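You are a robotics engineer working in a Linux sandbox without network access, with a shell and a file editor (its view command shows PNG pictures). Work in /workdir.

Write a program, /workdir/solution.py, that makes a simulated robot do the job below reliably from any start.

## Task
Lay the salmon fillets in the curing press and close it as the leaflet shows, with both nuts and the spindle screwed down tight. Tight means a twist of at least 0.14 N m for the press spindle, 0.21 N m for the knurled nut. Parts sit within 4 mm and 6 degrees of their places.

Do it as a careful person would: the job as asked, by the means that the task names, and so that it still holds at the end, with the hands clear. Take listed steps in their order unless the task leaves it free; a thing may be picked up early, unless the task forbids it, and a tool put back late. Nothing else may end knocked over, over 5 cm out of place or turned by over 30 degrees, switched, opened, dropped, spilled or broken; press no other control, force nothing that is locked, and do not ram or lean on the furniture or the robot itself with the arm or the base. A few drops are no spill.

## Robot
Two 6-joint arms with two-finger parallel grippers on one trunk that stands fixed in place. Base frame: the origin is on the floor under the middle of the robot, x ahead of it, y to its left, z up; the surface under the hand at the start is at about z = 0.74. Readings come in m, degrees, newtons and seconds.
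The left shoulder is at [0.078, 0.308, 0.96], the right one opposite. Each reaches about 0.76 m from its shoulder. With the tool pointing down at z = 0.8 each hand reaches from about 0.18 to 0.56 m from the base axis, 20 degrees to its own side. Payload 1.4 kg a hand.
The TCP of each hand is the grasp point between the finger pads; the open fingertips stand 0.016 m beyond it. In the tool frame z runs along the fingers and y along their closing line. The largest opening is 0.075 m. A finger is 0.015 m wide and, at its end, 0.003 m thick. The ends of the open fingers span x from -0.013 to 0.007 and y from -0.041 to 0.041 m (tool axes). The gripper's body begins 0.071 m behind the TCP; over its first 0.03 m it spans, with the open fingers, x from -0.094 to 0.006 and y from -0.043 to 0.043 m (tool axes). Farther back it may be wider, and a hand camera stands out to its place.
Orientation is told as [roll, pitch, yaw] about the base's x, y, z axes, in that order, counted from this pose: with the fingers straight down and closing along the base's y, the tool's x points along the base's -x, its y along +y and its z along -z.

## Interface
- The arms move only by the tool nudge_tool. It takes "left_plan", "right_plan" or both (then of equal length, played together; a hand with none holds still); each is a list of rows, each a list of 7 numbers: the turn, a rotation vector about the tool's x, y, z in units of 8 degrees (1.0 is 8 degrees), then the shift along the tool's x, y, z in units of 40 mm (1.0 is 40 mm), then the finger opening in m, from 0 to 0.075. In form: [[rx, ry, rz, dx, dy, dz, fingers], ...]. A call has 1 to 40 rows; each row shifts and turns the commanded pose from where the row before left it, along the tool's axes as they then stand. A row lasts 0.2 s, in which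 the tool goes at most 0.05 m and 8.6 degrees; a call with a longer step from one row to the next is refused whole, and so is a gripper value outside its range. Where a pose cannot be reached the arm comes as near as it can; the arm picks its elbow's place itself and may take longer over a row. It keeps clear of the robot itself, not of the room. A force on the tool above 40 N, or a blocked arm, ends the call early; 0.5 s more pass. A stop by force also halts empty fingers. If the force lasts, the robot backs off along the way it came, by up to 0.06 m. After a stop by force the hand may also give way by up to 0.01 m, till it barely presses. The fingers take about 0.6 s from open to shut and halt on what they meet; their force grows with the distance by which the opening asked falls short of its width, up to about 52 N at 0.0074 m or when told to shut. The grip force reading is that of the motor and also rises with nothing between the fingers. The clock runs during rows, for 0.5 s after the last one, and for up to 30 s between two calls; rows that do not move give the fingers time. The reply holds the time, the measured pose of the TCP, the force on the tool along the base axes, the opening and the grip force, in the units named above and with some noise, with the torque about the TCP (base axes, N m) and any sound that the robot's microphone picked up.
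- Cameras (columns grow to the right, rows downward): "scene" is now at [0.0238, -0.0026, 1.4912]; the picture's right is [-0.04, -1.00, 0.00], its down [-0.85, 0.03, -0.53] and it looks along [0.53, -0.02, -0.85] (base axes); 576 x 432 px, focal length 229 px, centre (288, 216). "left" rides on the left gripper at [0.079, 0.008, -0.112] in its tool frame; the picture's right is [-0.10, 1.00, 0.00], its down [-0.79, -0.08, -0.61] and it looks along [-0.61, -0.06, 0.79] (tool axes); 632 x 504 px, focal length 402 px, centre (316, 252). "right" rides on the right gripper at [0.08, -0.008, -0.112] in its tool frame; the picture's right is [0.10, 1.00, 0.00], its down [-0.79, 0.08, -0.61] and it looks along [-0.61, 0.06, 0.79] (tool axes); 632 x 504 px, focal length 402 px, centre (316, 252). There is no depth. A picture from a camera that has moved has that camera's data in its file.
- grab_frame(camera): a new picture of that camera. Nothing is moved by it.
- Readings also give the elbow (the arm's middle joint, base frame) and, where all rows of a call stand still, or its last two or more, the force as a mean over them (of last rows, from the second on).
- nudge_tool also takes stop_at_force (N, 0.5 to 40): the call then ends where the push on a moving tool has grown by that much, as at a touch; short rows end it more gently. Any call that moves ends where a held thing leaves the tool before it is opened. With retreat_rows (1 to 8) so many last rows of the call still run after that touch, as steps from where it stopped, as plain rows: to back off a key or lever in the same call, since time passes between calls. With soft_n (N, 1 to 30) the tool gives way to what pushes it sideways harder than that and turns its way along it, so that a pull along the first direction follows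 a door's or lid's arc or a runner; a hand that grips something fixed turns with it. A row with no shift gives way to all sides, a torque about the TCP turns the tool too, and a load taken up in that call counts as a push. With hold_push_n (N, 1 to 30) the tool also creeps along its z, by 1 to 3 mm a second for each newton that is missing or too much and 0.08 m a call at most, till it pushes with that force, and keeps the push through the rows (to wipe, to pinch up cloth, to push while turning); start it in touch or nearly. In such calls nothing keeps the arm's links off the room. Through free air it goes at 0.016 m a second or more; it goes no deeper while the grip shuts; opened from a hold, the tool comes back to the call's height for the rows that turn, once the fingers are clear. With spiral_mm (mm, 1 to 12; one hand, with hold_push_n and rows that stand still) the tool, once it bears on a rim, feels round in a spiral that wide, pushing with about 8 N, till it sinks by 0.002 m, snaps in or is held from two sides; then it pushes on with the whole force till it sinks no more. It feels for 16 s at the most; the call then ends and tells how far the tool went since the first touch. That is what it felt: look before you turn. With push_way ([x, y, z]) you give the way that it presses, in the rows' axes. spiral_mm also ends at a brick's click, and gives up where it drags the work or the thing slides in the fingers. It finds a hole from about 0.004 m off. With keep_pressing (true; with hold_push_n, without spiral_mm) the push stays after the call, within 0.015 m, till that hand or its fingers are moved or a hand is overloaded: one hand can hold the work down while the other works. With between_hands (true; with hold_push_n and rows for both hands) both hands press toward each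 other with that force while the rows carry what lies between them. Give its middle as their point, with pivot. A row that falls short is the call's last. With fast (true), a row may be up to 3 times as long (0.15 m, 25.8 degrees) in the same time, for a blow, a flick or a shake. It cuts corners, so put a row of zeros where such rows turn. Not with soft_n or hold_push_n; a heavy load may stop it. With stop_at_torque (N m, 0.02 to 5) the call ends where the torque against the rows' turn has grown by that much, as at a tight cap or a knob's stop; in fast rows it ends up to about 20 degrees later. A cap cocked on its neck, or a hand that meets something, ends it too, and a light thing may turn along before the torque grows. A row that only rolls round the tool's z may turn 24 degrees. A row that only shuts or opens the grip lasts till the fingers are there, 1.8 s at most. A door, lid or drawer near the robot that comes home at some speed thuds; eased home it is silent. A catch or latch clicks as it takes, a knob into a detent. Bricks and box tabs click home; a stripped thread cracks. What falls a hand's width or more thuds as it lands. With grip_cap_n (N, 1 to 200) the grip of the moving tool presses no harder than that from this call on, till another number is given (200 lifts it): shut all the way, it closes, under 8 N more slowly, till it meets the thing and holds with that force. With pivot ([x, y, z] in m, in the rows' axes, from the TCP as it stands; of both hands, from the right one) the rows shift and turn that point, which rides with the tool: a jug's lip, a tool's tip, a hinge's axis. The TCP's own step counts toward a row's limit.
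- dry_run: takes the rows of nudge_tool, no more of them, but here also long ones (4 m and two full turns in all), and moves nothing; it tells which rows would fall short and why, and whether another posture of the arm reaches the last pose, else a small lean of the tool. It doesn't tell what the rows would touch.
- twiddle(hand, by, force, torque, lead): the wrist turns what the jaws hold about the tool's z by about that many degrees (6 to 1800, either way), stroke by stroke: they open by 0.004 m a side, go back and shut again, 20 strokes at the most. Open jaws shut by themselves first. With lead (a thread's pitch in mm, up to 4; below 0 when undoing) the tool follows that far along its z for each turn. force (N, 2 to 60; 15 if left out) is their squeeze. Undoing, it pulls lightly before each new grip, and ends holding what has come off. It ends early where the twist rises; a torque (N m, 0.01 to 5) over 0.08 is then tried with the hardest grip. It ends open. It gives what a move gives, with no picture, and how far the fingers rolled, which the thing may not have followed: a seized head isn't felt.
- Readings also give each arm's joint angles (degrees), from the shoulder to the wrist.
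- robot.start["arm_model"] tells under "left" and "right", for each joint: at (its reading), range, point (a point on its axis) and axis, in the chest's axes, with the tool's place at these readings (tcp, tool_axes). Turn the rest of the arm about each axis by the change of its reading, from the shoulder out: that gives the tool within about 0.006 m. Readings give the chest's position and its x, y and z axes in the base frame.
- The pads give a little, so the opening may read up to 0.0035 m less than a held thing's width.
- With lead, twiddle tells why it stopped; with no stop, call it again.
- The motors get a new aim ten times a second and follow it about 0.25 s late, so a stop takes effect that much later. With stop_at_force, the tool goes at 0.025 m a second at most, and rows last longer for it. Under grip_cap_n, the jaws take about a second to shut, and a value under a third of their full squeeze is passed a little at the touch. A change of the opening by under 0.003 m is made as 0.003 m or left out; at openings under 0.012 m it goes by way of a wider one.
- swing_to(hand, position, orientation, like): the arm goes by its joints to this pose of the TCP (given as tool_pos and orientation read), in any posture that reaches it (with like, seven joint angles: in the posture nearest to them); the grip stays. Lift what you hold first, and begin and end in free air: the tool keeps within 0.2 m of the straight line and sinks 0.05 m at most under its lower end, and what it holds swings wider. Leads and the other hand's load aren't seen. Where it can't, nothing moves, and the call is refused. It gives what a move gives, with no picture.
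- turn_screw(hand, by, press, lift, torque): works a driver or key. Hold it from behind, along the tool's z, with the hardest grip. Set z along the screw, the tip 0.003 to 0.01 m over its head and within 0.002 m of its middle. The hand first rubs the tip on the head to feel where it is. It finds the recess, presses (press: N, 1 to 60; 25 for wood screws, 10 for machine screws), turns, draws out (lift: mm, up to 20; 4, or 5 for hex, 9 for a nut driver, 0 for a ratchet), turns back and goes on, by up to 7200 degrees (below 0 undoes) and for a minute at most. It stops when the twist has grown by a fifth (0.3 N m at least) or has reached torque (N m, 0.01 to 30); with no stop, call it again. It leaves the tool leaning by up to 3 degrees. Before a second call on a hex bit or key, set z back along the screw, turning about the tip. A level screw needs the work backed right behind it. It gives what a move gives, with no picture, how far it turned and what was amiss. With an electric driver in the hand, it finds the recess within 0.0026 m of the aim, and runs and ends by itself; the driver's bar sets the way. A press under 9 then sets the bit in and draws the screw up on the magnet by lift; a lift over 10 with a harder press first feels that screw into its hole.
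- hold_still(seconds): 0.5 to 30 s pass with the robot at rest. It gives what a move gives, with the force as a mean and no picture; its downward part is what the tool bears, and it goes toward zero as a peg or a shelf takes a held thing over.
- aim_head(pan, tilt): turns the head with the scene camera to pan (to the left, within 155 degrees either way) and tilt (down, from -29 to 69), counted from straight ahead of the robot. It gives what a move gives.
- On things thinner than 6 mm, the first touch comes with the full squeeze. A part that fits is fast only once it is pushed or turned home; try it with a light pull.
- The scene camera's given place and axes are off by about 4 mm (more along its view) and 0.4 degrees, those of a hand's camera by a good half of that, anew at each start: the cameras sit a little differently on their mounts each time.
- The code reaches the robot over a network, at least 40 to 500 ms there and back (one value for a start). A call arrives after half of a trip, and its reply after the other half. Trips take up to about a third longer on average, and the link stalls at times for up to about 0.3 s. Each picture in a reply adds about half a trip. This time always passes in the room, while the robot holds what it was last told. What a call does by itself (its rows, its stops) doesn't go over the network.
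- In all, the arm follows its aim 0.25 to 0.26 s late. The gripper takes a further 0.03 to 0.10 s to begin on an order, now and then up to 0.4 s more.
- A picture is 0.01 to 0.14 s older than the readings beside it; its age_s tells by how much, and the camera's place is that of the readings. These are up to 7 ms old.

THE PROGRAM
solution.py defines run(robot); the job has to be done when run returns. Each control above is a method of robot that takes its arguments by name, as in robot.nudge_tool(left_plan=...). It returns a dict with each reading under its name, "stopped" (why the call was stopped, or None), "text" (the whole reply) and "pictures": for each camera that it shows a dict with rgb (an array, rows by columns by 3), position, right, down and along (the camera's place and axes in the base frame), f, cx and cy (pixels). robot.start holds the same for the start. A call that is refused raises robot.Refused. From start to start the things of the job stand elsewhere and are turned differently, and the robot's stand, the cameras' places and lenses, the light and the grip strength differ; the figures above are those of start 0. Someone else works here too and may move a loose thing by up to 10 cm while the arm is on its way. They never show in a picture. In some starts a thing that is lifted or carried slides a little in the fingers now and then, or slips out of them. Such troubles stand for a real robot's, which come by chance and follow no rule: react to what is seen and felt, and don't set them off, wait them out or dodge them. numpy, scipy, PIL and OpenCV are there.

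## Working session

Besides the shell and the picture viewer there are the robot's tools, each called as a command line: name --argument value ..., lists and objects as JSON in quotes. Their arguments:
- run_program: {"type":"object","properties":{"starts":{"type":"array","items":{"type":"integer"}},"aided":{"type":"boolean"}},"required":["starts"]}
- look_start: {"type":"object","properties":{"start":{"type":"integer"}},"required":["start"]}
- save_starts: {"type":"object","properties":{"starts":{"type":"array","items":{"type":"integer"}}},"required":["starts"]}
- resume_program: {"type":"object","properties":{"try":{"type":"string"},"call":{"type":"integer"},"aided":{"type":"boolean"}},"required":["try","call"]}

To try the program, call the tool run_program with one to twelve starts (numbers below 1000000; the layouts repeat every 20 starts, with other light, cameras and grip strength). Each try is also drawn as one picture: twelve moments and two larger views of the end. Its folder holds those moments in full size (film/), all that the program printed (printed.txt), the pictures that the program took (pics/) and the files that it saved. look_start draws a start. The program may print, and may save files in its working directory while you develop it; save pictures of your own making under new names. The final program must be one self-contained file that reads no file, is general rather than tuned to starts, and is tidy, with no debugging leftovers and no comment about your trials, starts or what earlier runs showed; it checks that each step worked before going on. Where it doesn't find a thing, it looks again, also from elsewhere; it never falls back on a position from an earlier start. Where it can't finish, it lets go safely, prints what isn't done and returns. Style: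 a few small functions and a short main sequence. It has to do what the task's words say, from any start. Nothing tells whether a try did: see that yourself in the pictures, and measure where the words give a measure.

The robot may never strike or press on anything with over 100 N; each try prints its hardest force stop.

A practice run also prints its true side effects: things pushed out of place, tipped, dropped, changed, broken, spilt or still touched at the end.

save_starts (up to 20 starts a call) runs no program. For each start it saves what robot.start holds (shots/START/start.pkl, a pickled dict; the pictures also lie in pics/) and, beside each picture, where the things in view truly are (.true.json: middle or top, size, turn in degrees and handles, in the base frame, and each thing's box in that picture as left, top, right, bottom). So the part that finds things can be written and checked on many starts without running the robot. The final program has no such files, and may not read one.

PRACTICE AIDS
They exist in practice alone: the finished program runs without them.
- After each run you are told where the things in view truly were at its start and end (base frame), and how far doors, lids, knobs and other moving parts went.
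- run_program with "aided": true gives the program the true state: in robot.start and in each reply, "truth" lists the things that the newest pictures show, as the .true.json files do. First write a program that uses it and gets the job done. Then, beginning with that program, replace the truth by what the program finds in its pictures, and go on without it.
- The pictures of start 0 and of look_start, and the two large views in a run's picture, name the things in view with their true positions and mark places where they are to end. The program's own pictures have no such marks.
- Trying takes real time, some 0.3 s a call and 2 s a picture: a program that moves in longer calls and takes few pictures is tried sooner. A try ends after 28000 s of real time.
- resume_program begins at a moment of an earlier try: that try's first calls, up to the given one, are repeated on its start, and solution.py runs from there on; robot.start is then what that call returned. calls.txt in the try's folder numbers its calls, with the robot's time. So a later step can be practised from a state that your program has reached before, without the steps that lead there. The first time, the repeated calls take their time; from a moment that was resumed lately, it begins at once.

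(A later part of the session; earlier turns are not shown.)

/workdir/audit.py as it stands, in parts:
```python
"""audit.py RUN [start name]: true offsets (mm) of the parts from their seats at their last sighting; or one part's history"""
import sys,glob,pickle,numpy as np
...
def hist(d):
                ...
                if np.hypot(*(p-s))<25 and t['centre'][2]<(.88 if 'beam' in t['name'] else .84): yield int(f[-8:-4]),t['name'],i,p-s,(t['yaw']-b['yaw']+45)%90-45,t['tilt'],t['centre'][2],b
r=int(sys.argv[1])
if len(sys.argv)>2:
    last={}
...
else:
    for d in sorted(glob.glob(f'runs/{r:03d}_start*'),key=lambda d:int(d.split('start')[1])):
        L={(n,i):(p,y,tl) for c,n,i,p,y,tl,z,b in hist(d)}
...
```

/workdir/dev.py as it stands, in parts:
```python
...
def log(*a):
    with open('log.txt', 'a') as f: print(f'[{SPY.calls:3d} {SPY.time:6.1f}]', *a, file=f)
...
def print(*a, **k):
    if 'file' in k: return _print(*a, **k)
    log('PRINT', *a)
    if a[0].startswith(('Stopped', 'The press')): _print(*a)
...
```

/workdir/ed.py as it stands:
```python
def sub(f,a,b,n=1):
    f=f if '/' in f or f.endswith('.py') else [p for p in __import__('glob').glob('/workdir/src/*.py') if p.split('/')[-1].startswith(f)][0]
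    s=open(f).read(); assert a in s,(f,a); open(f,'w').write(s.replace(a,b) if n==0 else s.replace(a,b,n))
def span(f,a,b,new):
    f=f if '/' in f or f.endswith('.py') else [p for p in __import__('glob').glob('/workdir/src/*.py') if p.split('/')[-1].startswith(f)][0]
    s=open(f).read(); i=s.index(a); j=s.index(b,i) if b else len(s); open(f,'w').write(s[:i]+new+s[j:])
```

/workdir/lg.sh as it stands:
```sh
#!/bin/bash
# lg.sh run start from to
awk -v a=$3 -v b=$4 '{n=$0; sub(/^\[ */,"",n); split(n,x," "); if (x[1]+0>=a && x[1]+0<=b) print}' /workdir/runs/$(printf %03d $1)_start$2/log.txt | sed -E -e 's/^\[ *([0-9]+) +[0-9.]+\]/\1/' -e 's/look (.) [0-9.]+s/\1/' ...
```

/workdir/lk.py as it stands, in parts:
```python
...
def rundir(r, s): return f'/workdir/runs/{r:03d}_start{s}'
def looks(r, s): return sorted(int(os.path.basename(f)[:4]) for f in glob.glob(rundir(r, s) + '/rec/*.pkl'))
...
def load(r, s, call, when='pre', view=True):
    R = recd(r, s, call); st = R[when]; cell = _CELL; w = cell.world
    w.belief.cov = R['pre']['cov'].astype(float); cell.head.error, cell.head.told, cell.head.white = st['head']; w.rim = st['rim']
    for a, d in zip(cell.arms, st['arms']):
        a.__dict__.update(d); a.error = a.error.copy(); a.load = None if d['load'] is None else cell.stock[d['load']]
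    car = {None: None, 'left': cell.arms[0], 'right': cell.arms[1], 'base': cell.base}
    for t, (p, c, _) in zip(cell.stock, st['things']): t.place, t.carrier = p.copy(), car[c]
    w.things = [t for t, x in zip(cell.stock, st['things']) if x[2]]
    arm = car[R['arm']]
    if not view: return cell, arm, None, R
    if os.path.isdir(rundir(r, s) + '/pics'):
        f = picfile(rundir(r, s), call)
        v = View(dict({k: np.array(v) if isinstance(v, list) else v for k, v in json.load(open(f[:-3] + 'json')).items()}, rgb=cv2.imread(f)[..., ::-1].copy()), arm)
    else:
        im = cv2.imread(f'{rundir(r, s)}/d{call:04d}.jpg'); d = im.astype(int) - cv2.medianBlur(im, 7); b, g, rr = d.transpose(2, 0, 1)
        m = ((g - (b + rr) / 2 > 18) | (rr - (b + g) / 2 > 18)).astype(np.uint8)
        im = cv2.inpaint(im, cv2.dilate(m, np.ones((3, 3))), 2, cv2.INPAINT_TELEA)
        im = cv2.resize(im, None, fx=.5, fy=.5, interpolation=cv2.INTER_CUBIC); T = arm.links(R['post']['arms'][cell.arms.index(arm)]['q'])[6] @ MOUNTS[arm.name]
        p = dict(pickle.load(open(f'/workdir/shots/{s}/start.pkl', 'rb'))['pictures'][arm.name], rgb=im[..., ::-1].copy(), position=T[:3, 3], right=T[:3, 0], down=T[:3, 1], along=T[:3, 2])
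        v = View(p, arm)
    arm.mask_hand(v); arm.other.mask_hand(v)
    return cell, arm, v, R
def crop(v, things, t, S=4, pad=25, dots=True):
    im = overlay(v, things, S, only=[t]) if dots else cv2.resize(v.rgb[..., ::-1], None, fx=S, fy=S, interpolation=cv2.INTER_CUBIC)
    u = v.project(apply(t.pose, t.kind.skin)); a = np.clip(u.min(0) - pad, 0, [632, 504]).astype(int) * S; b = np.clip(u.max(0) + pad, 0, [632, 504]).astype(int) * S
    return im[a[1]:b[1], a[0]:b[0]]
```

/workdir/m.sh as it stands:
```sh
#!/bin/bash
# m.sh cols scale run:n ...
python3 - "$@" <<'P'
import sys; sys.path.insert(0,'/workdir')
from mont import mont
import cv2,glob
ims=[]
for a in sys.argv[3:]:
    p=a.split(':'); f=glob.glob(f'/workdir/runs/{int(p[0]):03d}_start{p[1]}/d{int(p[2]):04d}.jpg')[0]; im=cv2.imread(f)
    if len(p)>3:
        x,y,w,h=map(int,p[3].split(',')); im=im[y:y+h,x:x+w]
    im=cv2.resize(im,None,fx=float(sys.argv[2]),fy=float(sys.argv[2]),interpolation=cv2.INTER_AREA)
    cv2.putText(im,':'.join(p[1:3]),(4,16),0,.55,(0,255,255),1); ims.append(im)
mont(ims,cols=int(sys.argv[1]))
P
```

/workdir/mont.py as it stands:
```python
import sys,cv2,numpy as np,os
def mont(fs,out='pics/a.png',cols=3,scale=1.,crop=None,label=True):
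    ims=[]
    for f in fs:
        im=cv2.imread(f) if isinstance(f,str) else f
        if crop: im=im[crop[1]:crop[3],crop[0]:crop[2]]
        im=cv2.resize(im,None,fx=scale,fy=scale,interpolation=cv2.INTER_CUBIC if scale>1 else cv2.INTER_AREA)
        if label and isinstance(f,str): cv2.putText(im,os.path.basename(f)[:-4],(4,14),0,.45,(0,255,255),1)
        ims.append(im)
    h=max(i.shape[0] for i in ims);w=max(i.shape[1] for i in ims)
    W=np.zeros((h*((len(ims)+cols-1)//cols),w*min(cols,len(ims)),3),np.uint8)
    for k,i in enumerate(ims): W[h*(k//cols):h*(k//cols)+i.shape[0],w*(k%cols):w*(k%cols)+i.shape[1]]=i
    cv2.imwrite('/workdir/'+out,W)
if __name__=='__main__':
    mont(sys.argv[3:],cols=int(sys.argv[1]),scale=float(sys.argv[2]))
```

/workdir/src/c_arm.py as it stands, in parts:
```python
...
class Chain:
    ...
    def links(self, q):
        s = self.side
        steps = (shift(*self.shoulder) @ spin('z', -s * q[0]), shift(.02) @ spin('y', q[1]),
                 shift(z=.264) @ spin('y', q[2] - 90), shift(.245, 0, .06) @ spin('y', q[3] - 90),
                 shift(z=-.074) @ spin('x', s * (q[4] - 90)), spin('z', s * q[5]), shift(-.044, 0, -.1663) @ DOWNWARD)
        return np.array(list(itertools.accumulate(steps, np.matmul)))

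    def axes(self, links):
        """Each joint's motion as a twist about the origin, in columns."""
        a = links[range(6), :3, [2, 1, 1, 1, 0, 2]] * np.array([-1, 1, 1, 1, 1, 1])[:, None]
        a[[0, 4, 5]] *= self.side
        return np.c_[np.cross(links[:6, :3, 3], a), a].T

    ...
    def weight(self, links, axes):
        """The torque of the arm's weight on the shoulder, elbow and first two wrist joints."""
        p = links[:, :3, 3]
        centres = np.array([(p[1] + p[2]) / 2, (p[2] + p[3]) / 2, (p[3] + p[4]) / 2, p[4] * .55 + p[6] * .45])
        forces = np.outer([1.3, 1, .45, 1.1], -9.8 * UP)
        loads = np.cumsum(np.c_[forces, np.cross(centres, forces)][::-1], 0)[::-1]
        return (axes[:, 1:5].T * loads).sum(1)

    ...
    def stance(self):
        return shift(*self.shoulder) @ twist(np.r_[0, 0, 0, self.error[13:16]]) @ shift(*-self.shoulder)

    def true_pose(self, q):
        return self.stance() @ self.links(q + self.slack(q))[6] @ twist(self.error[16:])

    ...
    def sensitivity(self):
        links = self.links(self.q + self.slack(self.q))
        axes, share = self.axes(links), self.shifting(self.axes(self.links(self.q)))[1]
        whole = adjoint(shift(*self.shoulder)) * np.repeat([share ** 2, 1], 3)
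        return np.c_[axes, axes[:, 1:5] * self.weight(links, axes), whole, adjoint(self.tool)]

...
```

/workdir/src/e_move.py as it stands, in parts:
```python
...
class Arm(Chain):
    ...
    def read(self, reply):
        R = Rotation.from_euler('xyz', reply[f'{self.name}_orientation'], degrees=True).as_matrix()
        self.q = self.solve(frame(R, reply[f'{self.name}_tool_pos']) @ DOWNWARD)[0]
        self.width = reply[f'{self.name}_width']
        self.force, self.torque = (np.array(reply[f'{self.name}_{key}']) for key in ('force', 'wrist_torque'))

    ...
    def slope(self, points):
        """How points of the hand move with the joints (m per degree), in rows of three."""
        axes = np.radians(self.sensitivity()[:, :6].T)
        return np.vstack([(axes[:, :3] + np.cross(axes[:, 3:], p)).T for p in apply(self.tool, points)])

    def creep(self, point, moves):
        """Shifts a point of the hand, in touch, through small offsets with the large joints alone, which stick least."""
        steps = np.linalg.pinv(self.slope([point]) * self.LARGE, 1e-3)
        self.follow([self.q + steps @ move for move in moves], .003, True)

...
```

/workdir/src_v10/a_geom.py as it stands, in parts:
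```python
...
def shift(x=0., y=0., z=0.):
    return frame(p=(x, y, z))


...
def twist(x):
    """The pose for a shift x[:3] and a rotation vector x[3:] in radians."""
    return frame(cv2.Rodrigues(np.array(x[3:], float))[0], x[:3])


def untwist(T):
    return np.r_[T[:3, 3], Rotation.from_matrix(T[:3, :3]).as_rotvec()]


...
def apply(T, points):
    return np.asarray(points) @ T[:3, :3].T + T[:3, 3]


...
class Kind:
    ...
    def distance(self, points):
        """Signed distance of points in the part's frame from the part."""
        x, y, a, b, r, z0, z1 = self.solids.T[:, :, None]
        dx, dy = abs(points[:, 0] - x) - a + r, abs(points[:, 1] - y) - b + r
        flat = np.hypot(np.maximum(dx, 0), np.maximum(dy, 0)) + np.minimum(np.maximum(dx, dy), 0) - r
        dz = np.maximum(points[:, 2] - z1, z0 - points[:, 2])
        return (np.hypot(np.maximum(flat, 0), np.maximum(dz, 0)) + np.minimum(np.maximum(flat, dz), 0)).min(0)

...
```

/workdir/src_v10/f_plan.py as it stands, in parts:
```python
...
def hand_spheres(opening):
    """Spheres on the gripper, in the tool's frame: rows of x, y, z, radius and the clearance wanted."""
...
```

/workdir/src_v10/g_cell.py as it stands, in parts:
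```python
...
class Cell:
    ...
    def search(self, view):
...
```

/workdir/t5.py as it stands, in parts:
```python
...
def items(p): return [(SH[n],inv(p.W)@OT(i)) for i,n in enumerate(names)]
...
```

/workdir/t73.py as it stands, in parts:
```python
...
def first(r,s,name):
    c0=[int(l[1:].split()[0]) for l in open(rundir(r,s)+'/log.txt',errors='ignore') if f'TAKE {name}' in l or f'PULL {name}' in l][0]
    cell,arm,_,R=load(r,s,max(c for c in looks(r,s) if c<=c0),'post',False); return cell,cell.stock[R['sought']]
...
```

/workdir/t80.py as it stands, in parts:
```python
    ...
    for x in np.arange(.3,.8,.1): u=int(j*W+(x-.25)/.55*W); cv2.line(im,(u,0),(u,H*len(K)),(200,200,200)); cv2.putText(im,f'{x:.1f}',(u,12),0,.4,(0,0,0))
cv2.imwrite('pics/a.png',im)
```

```bash
cd /workdir && python3 - <<'E'
from ed import *
span('e','        axes = np.radians(self.sensitivity()[:, :6].T)','\n    def creep','''        return np.transpose([apply(self.true_pose(self.q + turn) - self.true_pose(self.q - turn), points).ravel()
                             for turn in np.eye(6) / 2])
''')
E
./lg.sh 33 111 260 356 | grep -a -v -E "trim|view|BASE" | grep -a -E "sach|TAKE|PRINT|SEATED" | cut -c1-130; echo; ./lg.sh 33 103 140 303 | grep -a -v -E "trim|view" | grep -a -E "sach|TAKE|PRINT|SEATED|BASE" | cut -c1-130
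```

```text
260 r w74.9 fillet 0.87 err[0 -1 0] tilt 0/0 off [1.4 0.4 -0.1] turn 0.3 lean 0.1 | low: sachet0.3
265 SEATED fillet [1.3 0.1 -0 ] turn -0.1 lean 0.0
266 NOT SEATED sachet [-3.2 -0.1 2.2] turn 0.5 lean 8.9
268 l w74.9 sachet 0.92 err[4 1 2] tilt 9/0 off [-2.5 -0.1 1.6] turn 0.3 lean 8.9
268 NOT SEATED sachet [-2.5 -0.1 1.6] turn 0.3 lean 8.9
268 TAKE sachet [467.1 -64.4 777.8] right cost 3.7 w22 lean 9 tilt 10 swing 0 open 29 at [-12 0 9.5]
273 r w28.9 sachet 0.68 err[4 0 1] tilt 9/0 off [-2.9 0.4 1.2] turn 0.3 lean 9.0
275 r w28.9 sachet 0.78 err[4 0 1] tilt 9/0 off [-2.9 0.4 1.2] turn 0.4 lean 9.0
279 r w28.9 sachet 0.50 err[4 0 1] tilt 9/0 off [-2.9 0.4 1.2] turn 0.4 lean 9.0 | low: sachet0.5
284 r w23.9 sachet 0.74 err[4 -0 1] tilt 9/1 inhand [-11.5 -0.1 20.7] off [-0.8 2.8 34.4] turn -0.3 lean 9.4
288 r w23.9 sachet 0.77 err[4 -0 1] tilt 0/9 inhand [-11.1 -0.1 20.7] off [-1.5 2.3 30.2] turn 0.0 lean 0.4
290 r w23.9 sachet 0.84 err[4 -0 2] tilt 1/9 inhand [-11 -0.1 20.5] off [-1.4 2.2 30.4] turn -0.0 lean 0.8
291 l w74.9 sachet 0.83 err[4 -0 1] tilt 1/9 inhand [-11.4 -0.1 21.2] off [-1.9 2.2 29.8] turn -0.1 lean 0.6
294 r w23.9 sachet 0.65 err[4 0 1] tilt 1/8 inhand [-11.2 -0.1 21.3] off [0.5 1.7 5.4] turn -0.2 lean 1.0
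295 l w74.9 sachet -1.00 err[4 0 1] tilt 1/8 inhand [-11.1 -0.1 21.3] off [0.6 1.7 5.4] turn -0.2 lean 1.0 | low: cap0.0
297 PRINT juniper sachet: the right arm was stopped: stopped in row 4 (right hand): the held thing left the tool; the commanded po
299 r w21.6 sachet 0.62 err[5 0 1] tilt 0/0 inhand [-11.1 -0.1 21.3] off [1.5 0.7 0.8] turn 0.1 lean 0.3
299 SEATED sachet [1.5 0.7 0.8] turn 0.1 lean 0.3
305 r w74.9 sachet 0.94 err[4 -0 1] tilt 0/0 off [2.5 1 0.7] turn 1.5 lean 0.1
305 SEATED sachet [2.5 1 0.7] turn 1.5 lean 0.1
305 NOT SEATED fillet [-2.5 2.9 -0.4] turn 2.5 lean 1.7
307 NOT SEATED fillet [-2.6 2.6 -0.4] turn 2.3 lean 1.9
307 TAKE fillet [468.8 -113.1 775.8] right cost 6.8 w48 lean 2 tilt 38 swing 0 open 52 at [-8 0 18]
351 SEATED fillet [0.1 1.3 0 ] turn -0.4 lean 0.1
351 SEATED fillet [2.2 1.7 0.3] turn -2.1 lean 0.9
355 TAKE cucumb [652.4 -251.5 740.1] right cost 1.5 w41 lean 1 tilt 30 swing 0 open 54 at [0 0 6.5]

142 r w21.8 sachet 0.80 err[1 0 -0] tilt 0/1 inhand [-4.3 0 25.9] off [-0.1 -0.2 10.7] turn 0.0 lean 0.0 | low: collar0.0
143 l w74.8 sachet 0.91 err[1 0 -0] tilt 1/1 inhand [-4.5 0 26.1] off [-0.4 -0.2 10.5] turn -0.1 lean 0.6
146 r w21.8 sachet 0.83 err[0 0 0] tilt 0/1 inhand [-4.3 0 26.2] off [-0.6 -1 4.9] turn 0.2 lean 0.4 | low: collar0.1
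147 l w74.8 sachet 0.80 err[0 0 0] tilt 0/1 inhand [-4.2 0.1 26.2] off [-0.4 -1.1 4.9] turn 0.2 lean 0.2
151 l w74.8 sachet 0.73 err[-1 -3 1] tilt 0/0 off [-1.5 2.9 0.7] turn 0.2 lean 0.2
154 r w74.8 sachet 0.85 err[-1 -1 2] tilt 0/0 off [-1.7 1.1 1.4] turn -0.2 lean 0.3
154 SEATED sachet [-1.7 1.1 1.4] turn -0.2 lean 0.3
155 SNAP 2 juniper sachet
157 TAKE fillet [405.2 -205.2 747.9] left cost 4.4 w48 lean 0 tilt 45 swing 0 open 61 at [0 0 18]
199 NOT SEATED fillet [1.7 3.5 0.1] turn 0.0 lean 0.0
199 TAKE fillet [528.1 0.7 776 ] left cost 7.3 w48 lean 0 tilt 50 swing 0 open 52 at [8 -0 18]
221 r w74.8 fillet 0.85 err[-1 1 1] tilt 0/0 inhand [13.2 -0.3 27.7] off [-1.5 -2.2 33.5] turn 0.0 lean 0.4 | low: sachet0.5
237 SEATED fillet [0.1 -0.1 0.1] turn -0.0 lean 0.1
256 TAKE fillet [693.4 -126.2 740 ] right cost 9.3 w48 lean 0 tilt 45 swing 0 open 55 at [-12 0 16]
278 l w74.6 fillet 0.88 err[1 1 0] tilt 0/1 inhand [2.3 -0.1 27.1] off [8.7 -2.9 39.9] turn 0.6 lean 0.4 | low: sachet0.4
281 l w74.6 fillet 0.74 err[1 1 -0] tilt 0/1 inhand [2.3 -0.2 26.9] off [0.1 2.5 31.5] turn -0.1 lean 0.4 | low: sachet0.0
298 r w74.8 fillet 0.90 err[-1 0 1] tilt 0/0 off [1.3 -1.1 0.1] turn 0.0 lean 0.1 | low: rack0.5 sachet0.5
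298 SEATED fillet [1.3 -1.1 0.1] turn 0.0 lean 0.1
299 SEATED sachet [-1.8 1.7 1.4] turn 0.2 lean 0.6
299 SEATED fillet [-0.5 -3.7 0.1] turn -0.9 lean 0.8
299 SEATED fillet [1.3 -1.1 0.1] turn 0.0 lean 0.1
303 TAKE cucumb [556.7 -360 740 ] right cost 1.5 w41 lean 0 tilt 38 swing 0 open 54 at [0 0 6.5]
```

```bash
cd /workdir && grep -n -A2 -E "^(SACHET|FILLET|RACK|DISH|PLATE|CAP) " src/a_geom.py | cut -c1-200; cat > t87.py <<'E'
from lk import *
ims=[]
for x in sys.argv[3:]:
    s,c=map(int,x.split(':')); cell,arm,v,R=load(int(sys.argv[1]),s,c,'post'); t=cell.stock[int(sys.argv[2])]
    im=crop(v,cell.world.things,t,4,22); k=300/max(im.shape[:2]); im=cv2.resize(im,None,fx=k,fy=k,interpolation=cv2.INTER_AREA); o=np.zeros((300,300,3),np.uint8); o[:im.shape[0],:im.shape[1]]=im[:300,:300]; cv2.putText(o,x,(2,14),0,.5,(0,255,255)); ims.append(o)
ims+=[0*o]*(-len(ims)%4*(len(ims)>4)); cv2.imwrite('pics/a.png',np.vstack([np.hstack(ims[i:i+4]) for i in range(0,len(ims),4)]))
E
python3 t87.py 33 19 111:260 111:268 111:284 111:305 103:154 103:237 103:281 103:298
```

```text
242:DISH = Kind('curing dish', 'blue', [
243-    slab(184, 118, 5, 35.5, 'tv', 10), slab(180, 113.2, 0, 35.6, 'h', 8.3), slab(180, 114, 0, 4, 's', 9),
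244-    *(slab(170, 2.4, 2, 35.5, 's', y=s * 57.5) for s in ENDS),
--
246:RACK = Kind('drain rack', 'white', [
247-    slab(172.2, 106.3, 0, 8.3, 'st'), *(slab(5, 79.4, 0, 8.3, 'h', x=16 * i) for i in range(-4, 5)),
248-    *(slab(3, 32, 8.3, 58, 'stv', x=s * 84) for s in ENDS)])
249:SACHET = Kind('juniper sachet', 'linen', [slab(70, 22.3, -.3, 18.3, 'stbvo', 7.8, rounding=7.8)], rough=.4)
250:FILLET = Kind('salmon fillet', 'salmon', [
251-    slab(93, 47.2, 0, 26.8, 'stvo', 7.9, rounding=2.8), slab(94, 48.3, .9, 26, 'bo', 8.2, rounding=1.6)], rough=.7)
252-LEMON = Kind('lemon slice', 'yellow', [drum(41.7, .3, 9.7, 'stbv')], 0, .25)
--
254:PLATE = Kind('press plate', 'white', [slab(156, 103.8, .6, 7.4, 'stbv'), drum(27, 7.4, 25.9, 'stbv')])
255:CAP = Kind('thrust cap', 'steel', [drum(37.3, .2, 14.1, 'stbv'), drum(31.6, .2, 8.4, 'u')], 0,
256-           tumbles=(on_rim(37.3, 14), on_head(14.1)))
257-BEAM = Kind('press beam', 'wood', [
```

View /workdir/pics/a.png

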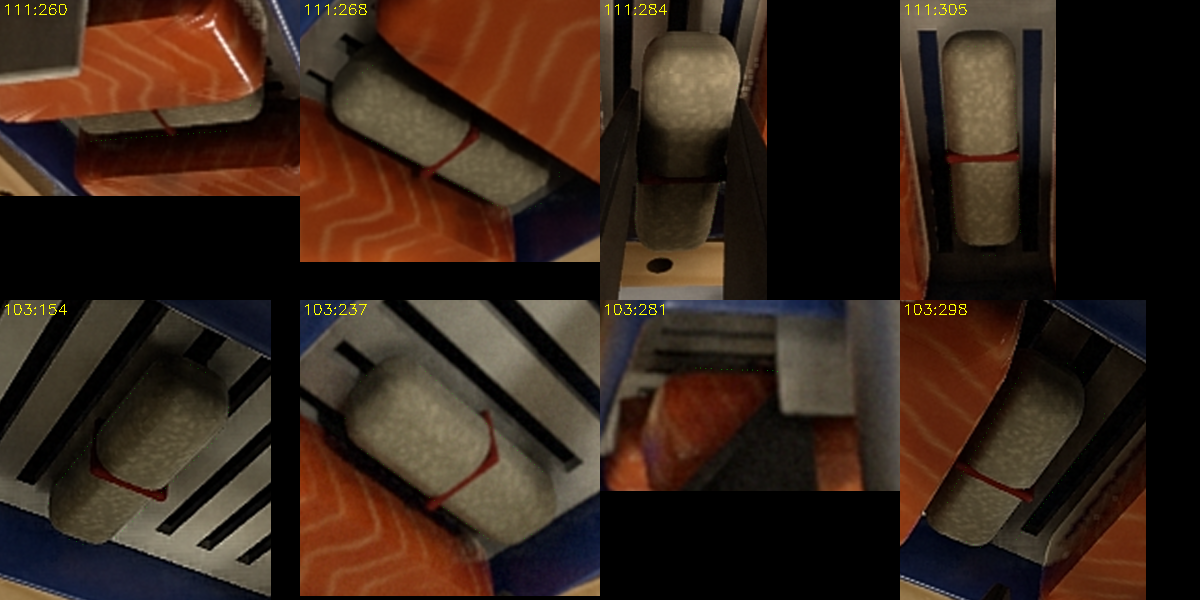

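```bash
cd /workdir && cat src/b_see.py
```

```text
# ---------------------------------------------------------------- what is believed, and how surely

class Belief:
    """The joint covariance of everything that is estimated. Each node corrects itself by a slice of the state."""

    def __init__(self):
        self.nodes, self.cov = [], np.zeros((0, 0))

    def add(self, node, sigma):
        node.at = np.arange(len(sigma)) + len(self.cov)
        self.cov = np.pad(self.cov, (0, len(sigma)))
        self.nodes.append(node)
        self.loosen(node.at, sigma)

    def loosen(self, at, sigma, keep=0.):
        """Keeps only a share of what is known about these states."""
        self.cov[at] *= keep
        self.cov[:, at] *= keep
        self.cov[at, at] += (1 - keep ** 2) * np.square(sigma)

    def reset(self, node, sigma, axes=np.eye(3)):
        """Forgets what was known of a pose; its doubt is now sigma along these axes."""
        self.loosen(node.at, np.zeros(6))
        A = adjoint(frame(axes))
        self.cov[np.ix_(node.at, node.at)] = A @ np.diag(sigma ** 2) @ A.T

    def widen(self, node, sigma):
        self.cov[node.at, node.at] += sigma ** 2

    def fuse(self, H, info, evidence):
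        gain = self.cov @ H.T @ inv(np.eye(6) + info @ H @ self.cov @ H.T)
        step = gain @ evidence
        for node in self.nodes:
            node.correct(step[node.at])
        self.cov -= gain @ info @ H @ self.cov
        self.cov = (self.cov + self.cov.T) / 2


class Thing:
    """A part. Its place counts from its carrier: the hand that holds it, or the base once it is in the press."""

    def __init__(self, kind, place=shift(z=-1)):
        self.kind, self.place, self.carrier = kind, place, None
        self.fallen, self.catches = False, []

    @property
    def held(self):
        return isinstance(self.carrier, Chain)

    @property
    def pose(self):
        return self.carrier.pose @ self.place if self.carrier else self.place

    def sensitivity(self):
        return adjoint(self.pose)

    def correct(self, step):
        self.place = self.place @ twist(step)


class Head:
    """The scene camera."""
    SIGMA = spread((4, 4, 7), .4)

    def __init__(self, belief):
        self.name, self.error, self.told, self.white = 'scene', np.zeros(6), np.eye(4), None
        belief.add(self, self.SIGMA)

    @property
    def camera(self):
        return self.told @ twist(self.error)

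    def take_place(self, told):
        self.told = told

    def sensitivity(self):
        return adjoint(self.camera)

    def correct(self, step):
        self.error += step


# ---------------------------------------------------------------- pictures

# The share of an outline that lies on edges, the error of its pose, and what the picture tells of that error.
Fit = collections.namedtuple('Fit', 'share error info evidence')


def crowd(pixels):
    """How closely points lie together in a picture."""
    return np.exp(-(KDTree(pixels).query(pixels, 8)[0] / 5) ** 2).sum()


class Sight:
    """What the camera of an arm or of the head has in view."""

    def __init__(self, picture, owner):
        self.owner, self.f, self.centre = owner, picture['f'], np.array([picture['cx'], picture['cy']]) - .5
        self.free = np.pad(np.ones(np.array(picture['rgb'].shape[:2]) - 6, np.uint8), 3)

    def pixels(self, points):
        """Where points in the camera's frame show."""
        return points[..., :2] / np.maximum(points[..., 2:], .01) * self.f + self.centre

    def project(self, points):
        """Where points of the room show."""
        return self.pixels(apply(inv(self.owner.camera), points))

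    def sample(self, image, pixels):
        x, y = (np.clip(np.round(pixels[..., i]).astype(int), 0, image.shape[1 - i] - 1) for i in (0, 1))
        return image[y, x]

    def cover(self, points):
        """Masks a convex body, given in the camera's frame."""
        hull = cv2.convexHull(np.round(self.pixels(points)).astype(np.int32))
        cv2.fillConvexPoly(self.free, hull, 0)
        cv2.polylines(self.free, [hull], True, 0, 6)

    def visible(self, points, things):
        """Which points of the room are in plain view."""
        camera = self.owner.camera
        local = apply(inv(camera), points)
        k = np.flatnonzero((local[:, 2] > .03) & (self.sample(self.free, self.pixels(local)) > 0))
        for thing in things:
            if len(k):
                back = inv(thing.pose)
                k = k[~thing.kind.hides(apply(back, camera[:3, 3]), apply(back, points[k]))]
        return k

    def outline(self, thing, things):
        """The thing's edge points in view and their directions, in its own frame."""
        pose, rows = thing.pose, thing.kind.edges
        C = inv(self.owner.camera) @ pose
        points, along, n1, n2 = (rows[:, i:i + 3] for i in (0, 3, 6, 9))
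        rays = inv(C)[:3, 3] - points
        first, second = (rays * n1).sum(1) > 0, (rays * n2).sum(1) > 0
        out = np.where((first == second)[:, None], n1 + n2, np.cross(along, rays))
        out *= (np.sign((out * (n1 + n2)).sum(1)) / (norm(out, axis=1) + 1e-9))[:, None]
        points = points + out * rows[:, 13:]
        k = np.flatnonzero(np.where(rows[:, 12] > 0, first != second, first | second))
        cells = np.round(self.pixels(apply(C, points[k])) / 2.5).astype(int) @ [1, 9999]
        k = k[np.unique(cells, return_index=True)[1]]
        if thing.kind is SPINDLE:
            k = k[~thing.kind.hides(inv(C)[:3, 3], (points + .0042 * out - rays)[k])]
        k = k[self.visible(apply(pose, points[k]), [t for t in things if t is not thing or not rows[0, 12]])]
        return points[k], along[k]

    def trace(self, points, along, C):
        """Pixels, normals, and how the edges move along their normals as the thing shifts and turns."""
        local = apply(C, points)
        pixels = self.pixels(local)
        tangent = self.pixels(local + 1e-4 * along @ C[:3, :3].T) - pixels
        n = tangent[:, ::-1] * [1, -1] / (norm(tangent, axis=1, keepdims=True) + 1e-9)
        g = self.f / local[:, 2:] * np.c_[n, -(n * local[:, :2]).sum(1) / local[:, 2]] @ C[:3, :3]
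        return pixels, n, np.c_[g, np.cross(points, g)]

    def promise(self, thing, things):
        """What a picture from here would tell of the thing's pose."""
        points, along = self.outline(thing, things)
        J = self.trace(points, along, inv(self.owner.camera) @ thing.pose)[2]
        return J.T @ J * self.trust(thing, len(points))

    def trust(self, thing, count):
        """The weight of an outline point. Neighbours err alike, so many of them tell no more than a dozen."""
        blur = thing.kind.rough / 1000 * self.f / norm(thing.pose[:3, 3] - self.owner.camera[:3, 3])
        return 12 / max(count, 40) / (.1 + blur ** 2)


class View(Sight):
    """A picture."""

    def __init__(self, picture, owner):
        super().__init__(picture, owner)
        self.rgb, self.tints = picture['rgb'], None
        U, _, V = np.linalg.svd(np.c_[picture['right'], picture['down'], picture['along']])
        owner.take_place(frame(U @ V, picture['position']))
        smooth = cv2.GaussianBlur(self.rgb.astype(np.float32) + 25, (0, 0), .8)
        grey = smooth.mean(2, keepdims=True)
        self.image = grey + 2 * (smooth - grey)
        gx, gy = (cv2.Sobel(self.image, cv2.CV_32F, *o, scale=.125) / grey for o in ((1, 0), (0, 1)))
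        xx, xy, yy = (gx * gx).mean(2), (gx * gy).mean(2), (gy * gy).mean(2)
        size = np.sqrt(xx + yy) + 1e-6
        self.noise = 1.3 * np.percentile(size * grey[..., 0], 40)
        self.grain = np.dstack([xx - yy, 2 * xy]) / (size * (size + .03))[..., None]

    def blank(self, image, things):
        """The image with the hand and these things wiped out."""
        image = image * self.free
        for thing in things:
            local = apply(inv(self.owner.camera) @ thing.pose, skin_of(thing.kind.body, .02))
            if (local[:, 2] > .03).any():
                cv2.fillConvexPoly(image, cv2.convexHull(self.pixels(local[local[:, 2] > .03]).round().astype(np.int32)), 0)
        return image

    def edges(self, pixels, n, reach):
        """The offset along n to the likeliest edge, and its contrast beyond the picture's noise."""
        d = np.arange(-reach - 1, reach + 1.01, .5)
        line = pixels[:, None] + n[:, None] * d[:, None]
        profile = sum(cv2.remap(self.image, (line + o * n[:, None, ::-1] * [1, -1]).astype(np.float32), None,
                                cv2.INTER_LINEAR, borderMode=cv2.BORDER_REPLICATE) for o in (-1, 0, 1))
        slope = np.sqrt(((profile[:, 2:] - profile[:, :-2]) ** 2).mean(2))
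        peak = (slope[:, 1:-1] >= slope[:, 2:]) & (slope[:, 1:-1] > slope[:, :-2])
        contrast = peak * np.maximum(slope[:, 1:-1] - 3 * self.noise, 0) / profile[:, 2:-2].mean(2)
        i, j = np.arange(len(n)), (np.sqrt(contrast) * np.exp(-(d[2:-2] / reach) ** 2)).argmax(1)
        a, b, c = slope[i, j], slope[i, j + 1], slope[i, j + 2]
        offset = d[j + 2] + .25 * (a - c) / np.minimum(a - 2 * b + c, -1e-9) * peak[i, j]
        return offset, contrast[i, j] * self.sample(self.free, pixels)

    def slide(self, points, along, C, cov, reach):
        """Tries likely poses and shifts in the picture; gives the pixels where the outline lies best on edges."""
        grain = cv2.GaussianBlur(self.grain * self.free[..., None], (0, 0), .8 + reach / 40)
        grain = np.pad(grain, ((reach, reach), (reach, reach), (0, 0)))
        middle = self.pixels(apply(C, points)).mean(0)
        far = np.hypot(*np.ogrid[-reach:reach + 1, -reach:reach + 1]) / reach
        draws = np.random.default_rng(0).multivariate_normal(np.zeros(6), cov, min(reach, 40), check_valid='ignore')
        best = (-np.inf, None)
        for error in [np.zeros(6), *draws]:
            pixels, n, _ = self.trace(points, along, C @ twist(error))
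            pixels += middle - pixels.mean(0)
            k = np.flatnonzero(self.sample(self.free, pixels))[::1 + len(n) // 150]
            score = np.zeros(far.shape)
            for (x, y), (a, b) in zip(np.round(pixels[k]).astype(int), n[k]):
                score += grain[y:y + 2 * reach + 1, x:x + 2 * reach + 1] @ np.float32([a * a - b * b, 2 * a * b])
            score = score / (len(k) + 1) - .06 * far ** 2
            if score.max() > best[0]:
                best = score.max(), pixels + np.unravel_index(score.argmax(), score.shape)[::-1] - reach
        return best[1]

    def refine(self, points, along, C, prior, error, reaches):
        """Draws the outline onto the nearest edges. Lines of it that fall together count only once."""
        for reach in reaches:
            pixels, n, J = self.trace(points, along, C @ twist(error))
            offset, contrast = self.edges(pixels, n, reach)
            weight = np.minimum(contrast / .06, 1) ** 2 / (1 + (offset / (.4 * reach)) ** 2) ** 2
            info = J.T @ (J * weight[:, None])
            evidence = J.T @ (weight * offset) + info @ error
            error = solve(info + prior, evidence)
        alone = min(1, crowd(self.pixels(apply(C, points))) / crowd(pixels))
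        return Fit(alone * np.mean(np.minimum(contrast / .03, 1) ** 2 * (abs(offset) < 1.2)), error, info, evidence)

    def fit(self, points, along, C, cov):
        """Fits an outline whose pose C is off by cov, from where it is and from where it slides to."""
        prior, error = inv(cov), np.zeros(6)
        J = self.trace(points, along, C)[2]
        doubt = np.sqrt(((J @ cov) * J).sum(1).max())
        reaches = (8, 8, 6, 5, 4, 3, 3, 2, 2)[0 if doubt > 8 else 3 if doubt > 3 else 5:]
        fits = [self.refine(points, along, C, prior, error, reaches)]
        if doubt > 1.2 and fits[0].share < .93:
            goal = self.slide(points, along, C, cov, int(min(3 * doubt + 2, 90)))
            for _ in range(3):
                pixels, n, J = self.trace(points, along, C @ twist(error))
                error = error + solve(J.T @ J + prior, J.T @ ((goal - pixels) * n).sum(1) - prior @ error)
            fits.append(self.refine(points, along, C, prior, error, reaches))
        return max(fits, key=lambda fit: fit.share - .003 * fit.error @ prior @ fit.error)
```

```bash
cd /workdir && python3 - <<'E'
s=open('lk.py').read()
s=s.replace("    car = {None: None,","""        if r <= 33:
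            e = a.error; L = a.links(a.q); old = shift(*e[10:13]) @ a.stance() @ a.links(a.q + np.degrees(e[:6] + np.r_[0, e[6:10] * a.weight(L, a.axes(L)), 0]))[6] @ twist(e[16:])
            e[16:] = 0; e[16:] = untwist(inv(a.tool) @ old)
    car = {None: None,""").replace("shots/{s}/start","shots/{s % 20}/start")
open('lk.py','w').write(s)
s=open('audit.py').read().replace("r=int(sys.argv[1])\nif len","r=int(sys.argv[1]) if __name__=='__main__' else 0\nif not r: pass\nelif len"); open('audit.py','w').write(s)
E
cat > t88.py <<'E'
"""who nudges whom"""
from audit import *
import re
for r in map(int,sys.argv[1:]):
  for d in sorted(glob.glob(f'runs/{r:03d}_start*')):
    ev=[(int(l[1:].split()[0]),l.split('] ')[1].split()[1][:3] if 'SWEEP' not in l else 'screw') for l in open(d+'/log.txt',errors='ignore') if re.search('] (TAKE|SWEEP|PULL)',l)]
    H={}
    for c,n,i,p,y,tl,z,b in hist(d):
        k=sum(e[0]<c for e in ev)-1; H.setdefault((n,i),{}).setdefault(k,[]).append(p)
    out=[]
    for (n,i),h in H.items():
        nm=n.replace(' slice','').split()[-1][:3]; ks=sorted(h)
        for a,b in zip(ks,ks[1:]):
            if np.hypot(*(h[b][-1]-h[a][-1]))>1.9 and (np.hypot(*h[b][-1])>np.hypot(*h[a][-1])): out.append(f'{nm}{i}<{ev[b][1]}@{ev[b][0]} {np.hypot(*h[a][-1]):.0f}>{np.hypot(*h[b][-1]):.0f}')
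    if out and not d.endswith('104'): print(d[5:].replace('_start',':'),'; '.join(out))
E
python3 t88.py 30 33
```

```text
030:10 rac0<fil@232 1>3; sac0<fil@232 1>2
030:11 rac0<fil@204 1>4; sac0<fil@204 0>2; pla0<cap@489 1>3
030:12 sac0<fil@206 1>3; fil0<fil@206 1>2
030:13 sac0<fil@185 1>3; fil0<fil@185 0>2
030:14 rac0<fil@145 1>3; sac0<fil@145 0>2
030:16 dis0<fil@196 1>1; rac0<fil@162 0>2; rac0<fil@196 2>4; sac0<fil@196 2>5; fil0<fil@196 2>3
030:17 rac0<fil@141 1>3
030:19 rac0<fil@237 1>2; sac0<fil@237 1>2
030:5 rac0<fil@181 1>2; fil0<fil@181 2>3
030:6 rac0<fil@206 1>1; sac0<fil@159 1>1; fil1<screw@751 1>1; cuc1<screw@751 3>4; lem1<screw@751 2>3
033:0 rac0<fil@236 2>3; sac0<fil@275 1>2; fil0<fil@275 2>2
033:1 rac0<fil@332 2>4; sac0<fil@332 1>5
033:103 rac0<fil@157 1>4; sac0<fil@157 3>4; sac0<fil@256 5>9; fil0<fil@256 1>4; pla0<cap@533 1>3
033:106 rac0<fil@164 2>2; cap0<nut@853 2>4
033:108 rac0<fil@242 1>3; sac0<fil@242 1>3; fil0<fil@242 1>4
033:111 rac0<fil@168 1>4; rac0<fil@307 1>3; sac0<fil@168 2>4; sac0<sac@268 2>6; sac0<fil@307 6>7; fil0<sac@268 3>3; fil1<fil@307 1>2; cuc1<nut@735 1>3; pla0<nut@735 2>4
033:113 rac0<fil@190 1>3; sac0<fil@190 1>2; fil0<fil@190 2>3
033:115 rac0<fil@156 1>3; fil0<fil@231 1>3
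033:118 rac0<fil@163 1>3
033:2 fil0<nut@981 2>4; fil1<fil@422 1>3; cuc0<nut@981 2>3; pla0<cap@716 1>3
033:9 rac0<fil@274 3>3; sac0<fil@274 1>2
```

```bash
cd /workdir && cat > t89.py <<'E'
from lk import *
import audit
np.set_printoptions(precision=1,suppress=True,linewidth=200)
for r,s,c0 in ((33,103,157),(33,103,256),(33,108,242),(33,1,332),(33,113,190),(33,115,156),(33,118,163),(30,16,196),(30,11,204)):
    H={c:p for c,n,i,p,y,tl,z,b in audit.hist(rundir(r,s)) if n=='drain rack'}; last=None; prev=None
    print(r,s,[l.split('cost')[1].strip()[:60] for l in open(rundir(r,s)+'/log.txt',errors='ignore') if 'TAKE' in l and int(l[1:].split()[0])==c0])
    for c in looks(r,s):
        if c0<=c<=c0+44 and c in H:
            cell,arm,_,R=load(r,s,c,'post',False); a=min(cell.arms,key=lambda a:norm((a.tool-cell.base.pose)[:3,3])); rack=cell.stock[5]
            h=apply(a.tool,hand_spheres(round(a.width,3))[:,:3]); d=[k.kind.distance(apply(inv(k.pose),h)).min()*1000 for k in (rack,cell.stock[2])]
            line=f"  {c} rack {H[c].round()} tcp {((inv(cell.base.pose)@a.tool)[:3,3]*1000).round()} w{a.width*1000:.0f} gaps {np.array(d)}"
            if last is not None and norm(H[c]-last)>1.3: print(prev); print(line); last=H[c]
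            if last is None: last=H[c]
            prev=line
E
python3 t89.py | sed 's/  */ /g;s/\[ /[/g;s/\. / /g;s/\.\]/]/g'
```

```text
33 103 ['4.4 w48 lean 0 tilt 45 swing 0 open 61 at [0 0 18]']
 190 rack [1 -0] tcp [-46 6 67] w46 gaps [5.5 15.6]
 194 rack [4 0] tcp [-48 4 104] w53 gaps [5.8 31.4]
33 103 ['9.3 w48 lean 0 tilt 45 swing 0 open 55 at [-12 0 16]']
 290 rack [4 0] tcp [44 19 58] w46 gaps [5.1 12.4]
 294 rack [-2 1] tcp [48 15 94] w51 gaps [0.9 21 ]
33 108 ['5.2 w48 lean 1 tilt 50 swing 0 open 70 at [8 -0 18]']
 269 rack [-0 -1] tcp [47 15 64] w46 gaps [6.7 14.7]
 273 rack [-3 -1] tcp [46 13 102] w50 gaps [8.2 31.3]
33 1 ['5.4 w48 lean 0 tilt 30 swing 0 open 61 at [-8 0 18]']
 355 rack [-0 -2] tcp [-47 15 69] w46 gaps [3.8 15.3]
 361 rack [2 -3] tcp [-46 11 103] w51 gaps [9.1 30.1]
33 113 ['4.2 w48 lean 0 tilt 50 swing 0 open 70 at [0 0 18]']
 217 rack [-1 0] tcp [47 5 65] w46 gaps [4.3 12.1]
 221 rack [-3 0] tcp [48 1 102] w51 gaps [7.6 29.4]
33 115 ['4.1 w48 lean 0 tilt 30 swing 0 open 61 at [-8 0 18]']
 181 rack [1 1] tcp [-46 15 67] w46 gaps [6.4 15.8]
 185 rack [3 1] tcp [-46 16 102] w53 gaps [8.5 29.3]
33 118 ['4.5 w48 lean 0 tilt 30 swing 0 open 70 at [8 -0 18]']
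 190 rack [1 1] tcp [-48 13 66] w46 gaps [4.4 12.8]
 196 rack [3 -0] tcp [-46 10 103] w53 gaps [9.4 29.4]
30 16 ['8.6 tilt 45 swing 0 open 52 at [8 -0 18]']
 231 rack [3 0] tcp [-49 15 65] w46 gaps [5.5 10.9]
 235 rack [4 0] tcp [-46 12 100] w53 gaps [7.9 27.3]
30 11 ['3.6 tilt 45 swing 0 open 61 at [0 0 18]']
 231 rack [1 -0] tcp [-46 7 66] w46 gaps [7.1 16.7]
 235 rack [4 1] tcp [-48 2 105] w54 gaps [8.6 31.8]
```

```bash
cd /workdir && ./lg.sh 33 115 176 186 | cut -c1-140; ./lg.sh 33 113 214 222 | cut -c1-140; ./lg.sh 33 103 286 295 | cut -c1-140; for s in "115 17[9]|18[0-4]" "103 28[89]|29[0-3]"; do set -- $s; grep -a -A1 -E "^($2) nudge" runs/033_start$1/calls_full.txt | grep -a -o -E "^[0-9]+ nudge.*|right_(tool_pos|force|width)[^|]*" | tr '\n' ' ' | sed 's/right_//g; s/ \([0-9]* nudge\)/\n\1/g'; echo; done; python3 - <<'E'
import audit
for s,a,b in ((115,178,190),(103,286,298)):
    print([(c,n.split()[-1][:3],*p.round().astype(int).tolist(),round(z*1000-740)) for c,n,i,p,y,tl,z,b_ in audit.hist(f'runs/033_start{s}') if a<=c<=b and c in (181,185,290,294)])
E
./m.sh 2 0.45 33:115:181 33:103:290
```

```text
176 l w74.9 fillet 0.78 err[1 -0 -0] tilt 1/1 inhand [2.7 -0.2 32 ] off [1.7 1.2 22.4] turn -0.0 lean 0.6
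178 trim [1.7 1.2 1.6]2.3 -> [0.2 0.5 0.4]0.7 2 calls
180 r w46.1 fillet 0.75 err[1 -0 -1] tilt 0/1 inhand [2.7 -0.2 32 ] off [1.2 0.4 1.8] turn 0.1 lean 0.3 | low: spindl0.5
181 l w74.9 fillet 0.81 err[1 -0 -1] tilt 1/1 inhand [2.7 -0.2 32 ] off [1.2 0.4 1.8] turn 0.1 lean 0.7
185 l w74.9 fillet 0.80 err[1 1 1] tilt 0/0 off [2.5 1.1 0.1] turn 0.1 lean 0.2
186 view r fillet dist 0.24 az -148 el 42 2s
214 l w74.9 fillet 0.84 err[1 0 0] tilt 0/0 inhand [18.7 0.1 20.6] off [-0.6 -0.6 23.6] turn 0.5 lean 0.4
216 r w45.7 fillet 0.80 err[1 1 -1] tilt 1/1 inhand [18.7 0.1 20.6] off [1 -0.6 1.1] turn 0.2 lean 0.7
217 l w74.9 fillet 0.42 err[1 1 -1] tilt 1/1 inhand [18.7 0.1 20.6] off [1 -0.6 1.1] turn 0.2 lean 0.7 | low: rack0.5 fillet0.4
221 l w74.9 fillet 0.85 err[-1 -1 0] tilt 0/0 off [1.6 -0.7 -0.2] turn -0.2 lean 0.1
222 view r fillet dist 0.24 az -136 el 42 2s
287 trim [0.7 1.2 1.7]1.7 -> [0 0.5 0.3]0.6 2 calls
289 r w45.7 fillet 0.99 err[0 0 -0] tilt 1/1 inhand [2.4 -0.2 26.8] off [2.5 2.7 0.6] turn 0.2 lean 1.0
290 l w74.6 fillet 0.34 err[0 0 -0] tilt 1/1 inhand [2.4 -0.2 26.8] off [2.5 2.7 0.6] turn 0.2 lean 1.0 | low: fillet0.3
291 trim [2 3.1 1.4]3.8 -> [1 0.3 0.8]1.3 1 calls
294 l w74.6 fillet 0.80 err[-1 -1 0] tilt 0/0 off [1.1 -0.2 -0.1] turn -0.2 lean 0.1 | low: rack0.4 fillet0.4
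295 view r fillet dist 0.24 az -139 el 42 3s
179 nudge_tool {'plan': 8}  tool_pos: [0.4529, -0.0429, 0.8077]  force: [0.0, -0.3, 0.7]  width: 0.0461 
182 nudge_tool {'plan': 2}  tool_pos: [0.4516, -0.0438, 0.807]  force: [2.5, 0.3, -0.9]  width: 0.0461 
183 nudge_tool {'plan': 2}  tool_pos: [0.4518, -0.0433, 0.8072]  force: [-1.5, -2.0, -0.6]  width: 0.0529 
184 nudge_tool {'plan': 7}  tool_pos: [0.4524, -0.0434, 0.8433]  force: [0.5, -0.2, -3.1]  width: 0.0529  
288 nudge_tool {'plan': 8}  tool_pos: [0.4981, 0.0833, 0.7862]  force: [-0.3, 0.1, 1.0]  width: 0.0457 
291 nudge_tool {'plan': 4}  tool_pos: [0.4993, 0.0859, 0.7866]  force: [-6.4, -6.4, 0.4]  width: 0.0457 
292 nudge_tool {'plan': 2}  tool_pos: [0.5008, 0.0874, 0.7878]  force: [-5.8, -6.5, 1.6]  width: 0.0508 
293 nudge_tool {'plan': 7}  tool_pos: [0.5016, 0.0878, 0.8229]  force: [0.1, -0.4, -2.7]  width: 0.0508  
[(181, 'dis', 2, -1, 42), (181, 'rac', 1, 1, 57), (181, 'fil', 0, -2, 52), (181, 'sac', 0, 0, 45), (185, 'dis', 2, -1, 42), (185, 'rac', 3, 1, 57), (185, 'fil', 2, -3, 49), (185, 'sac', 1, -1, 45)]
[(290, 'dis', 2, 0, 42), (290, 'rac', 4, 0, 57), (290, 'fil', 3, -3, 50), (290, 'fil', 1, 1, 49), (290, 'sac', 4, 3, 45), (294, 'dis', 1, 0, 42), (294, 'rac', -2, 1, 57), (294, 'fil', -1, 0, 49), (294, 'fil', -4, 1, 49), (294, 'sac', 6, 6, 45)]
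```

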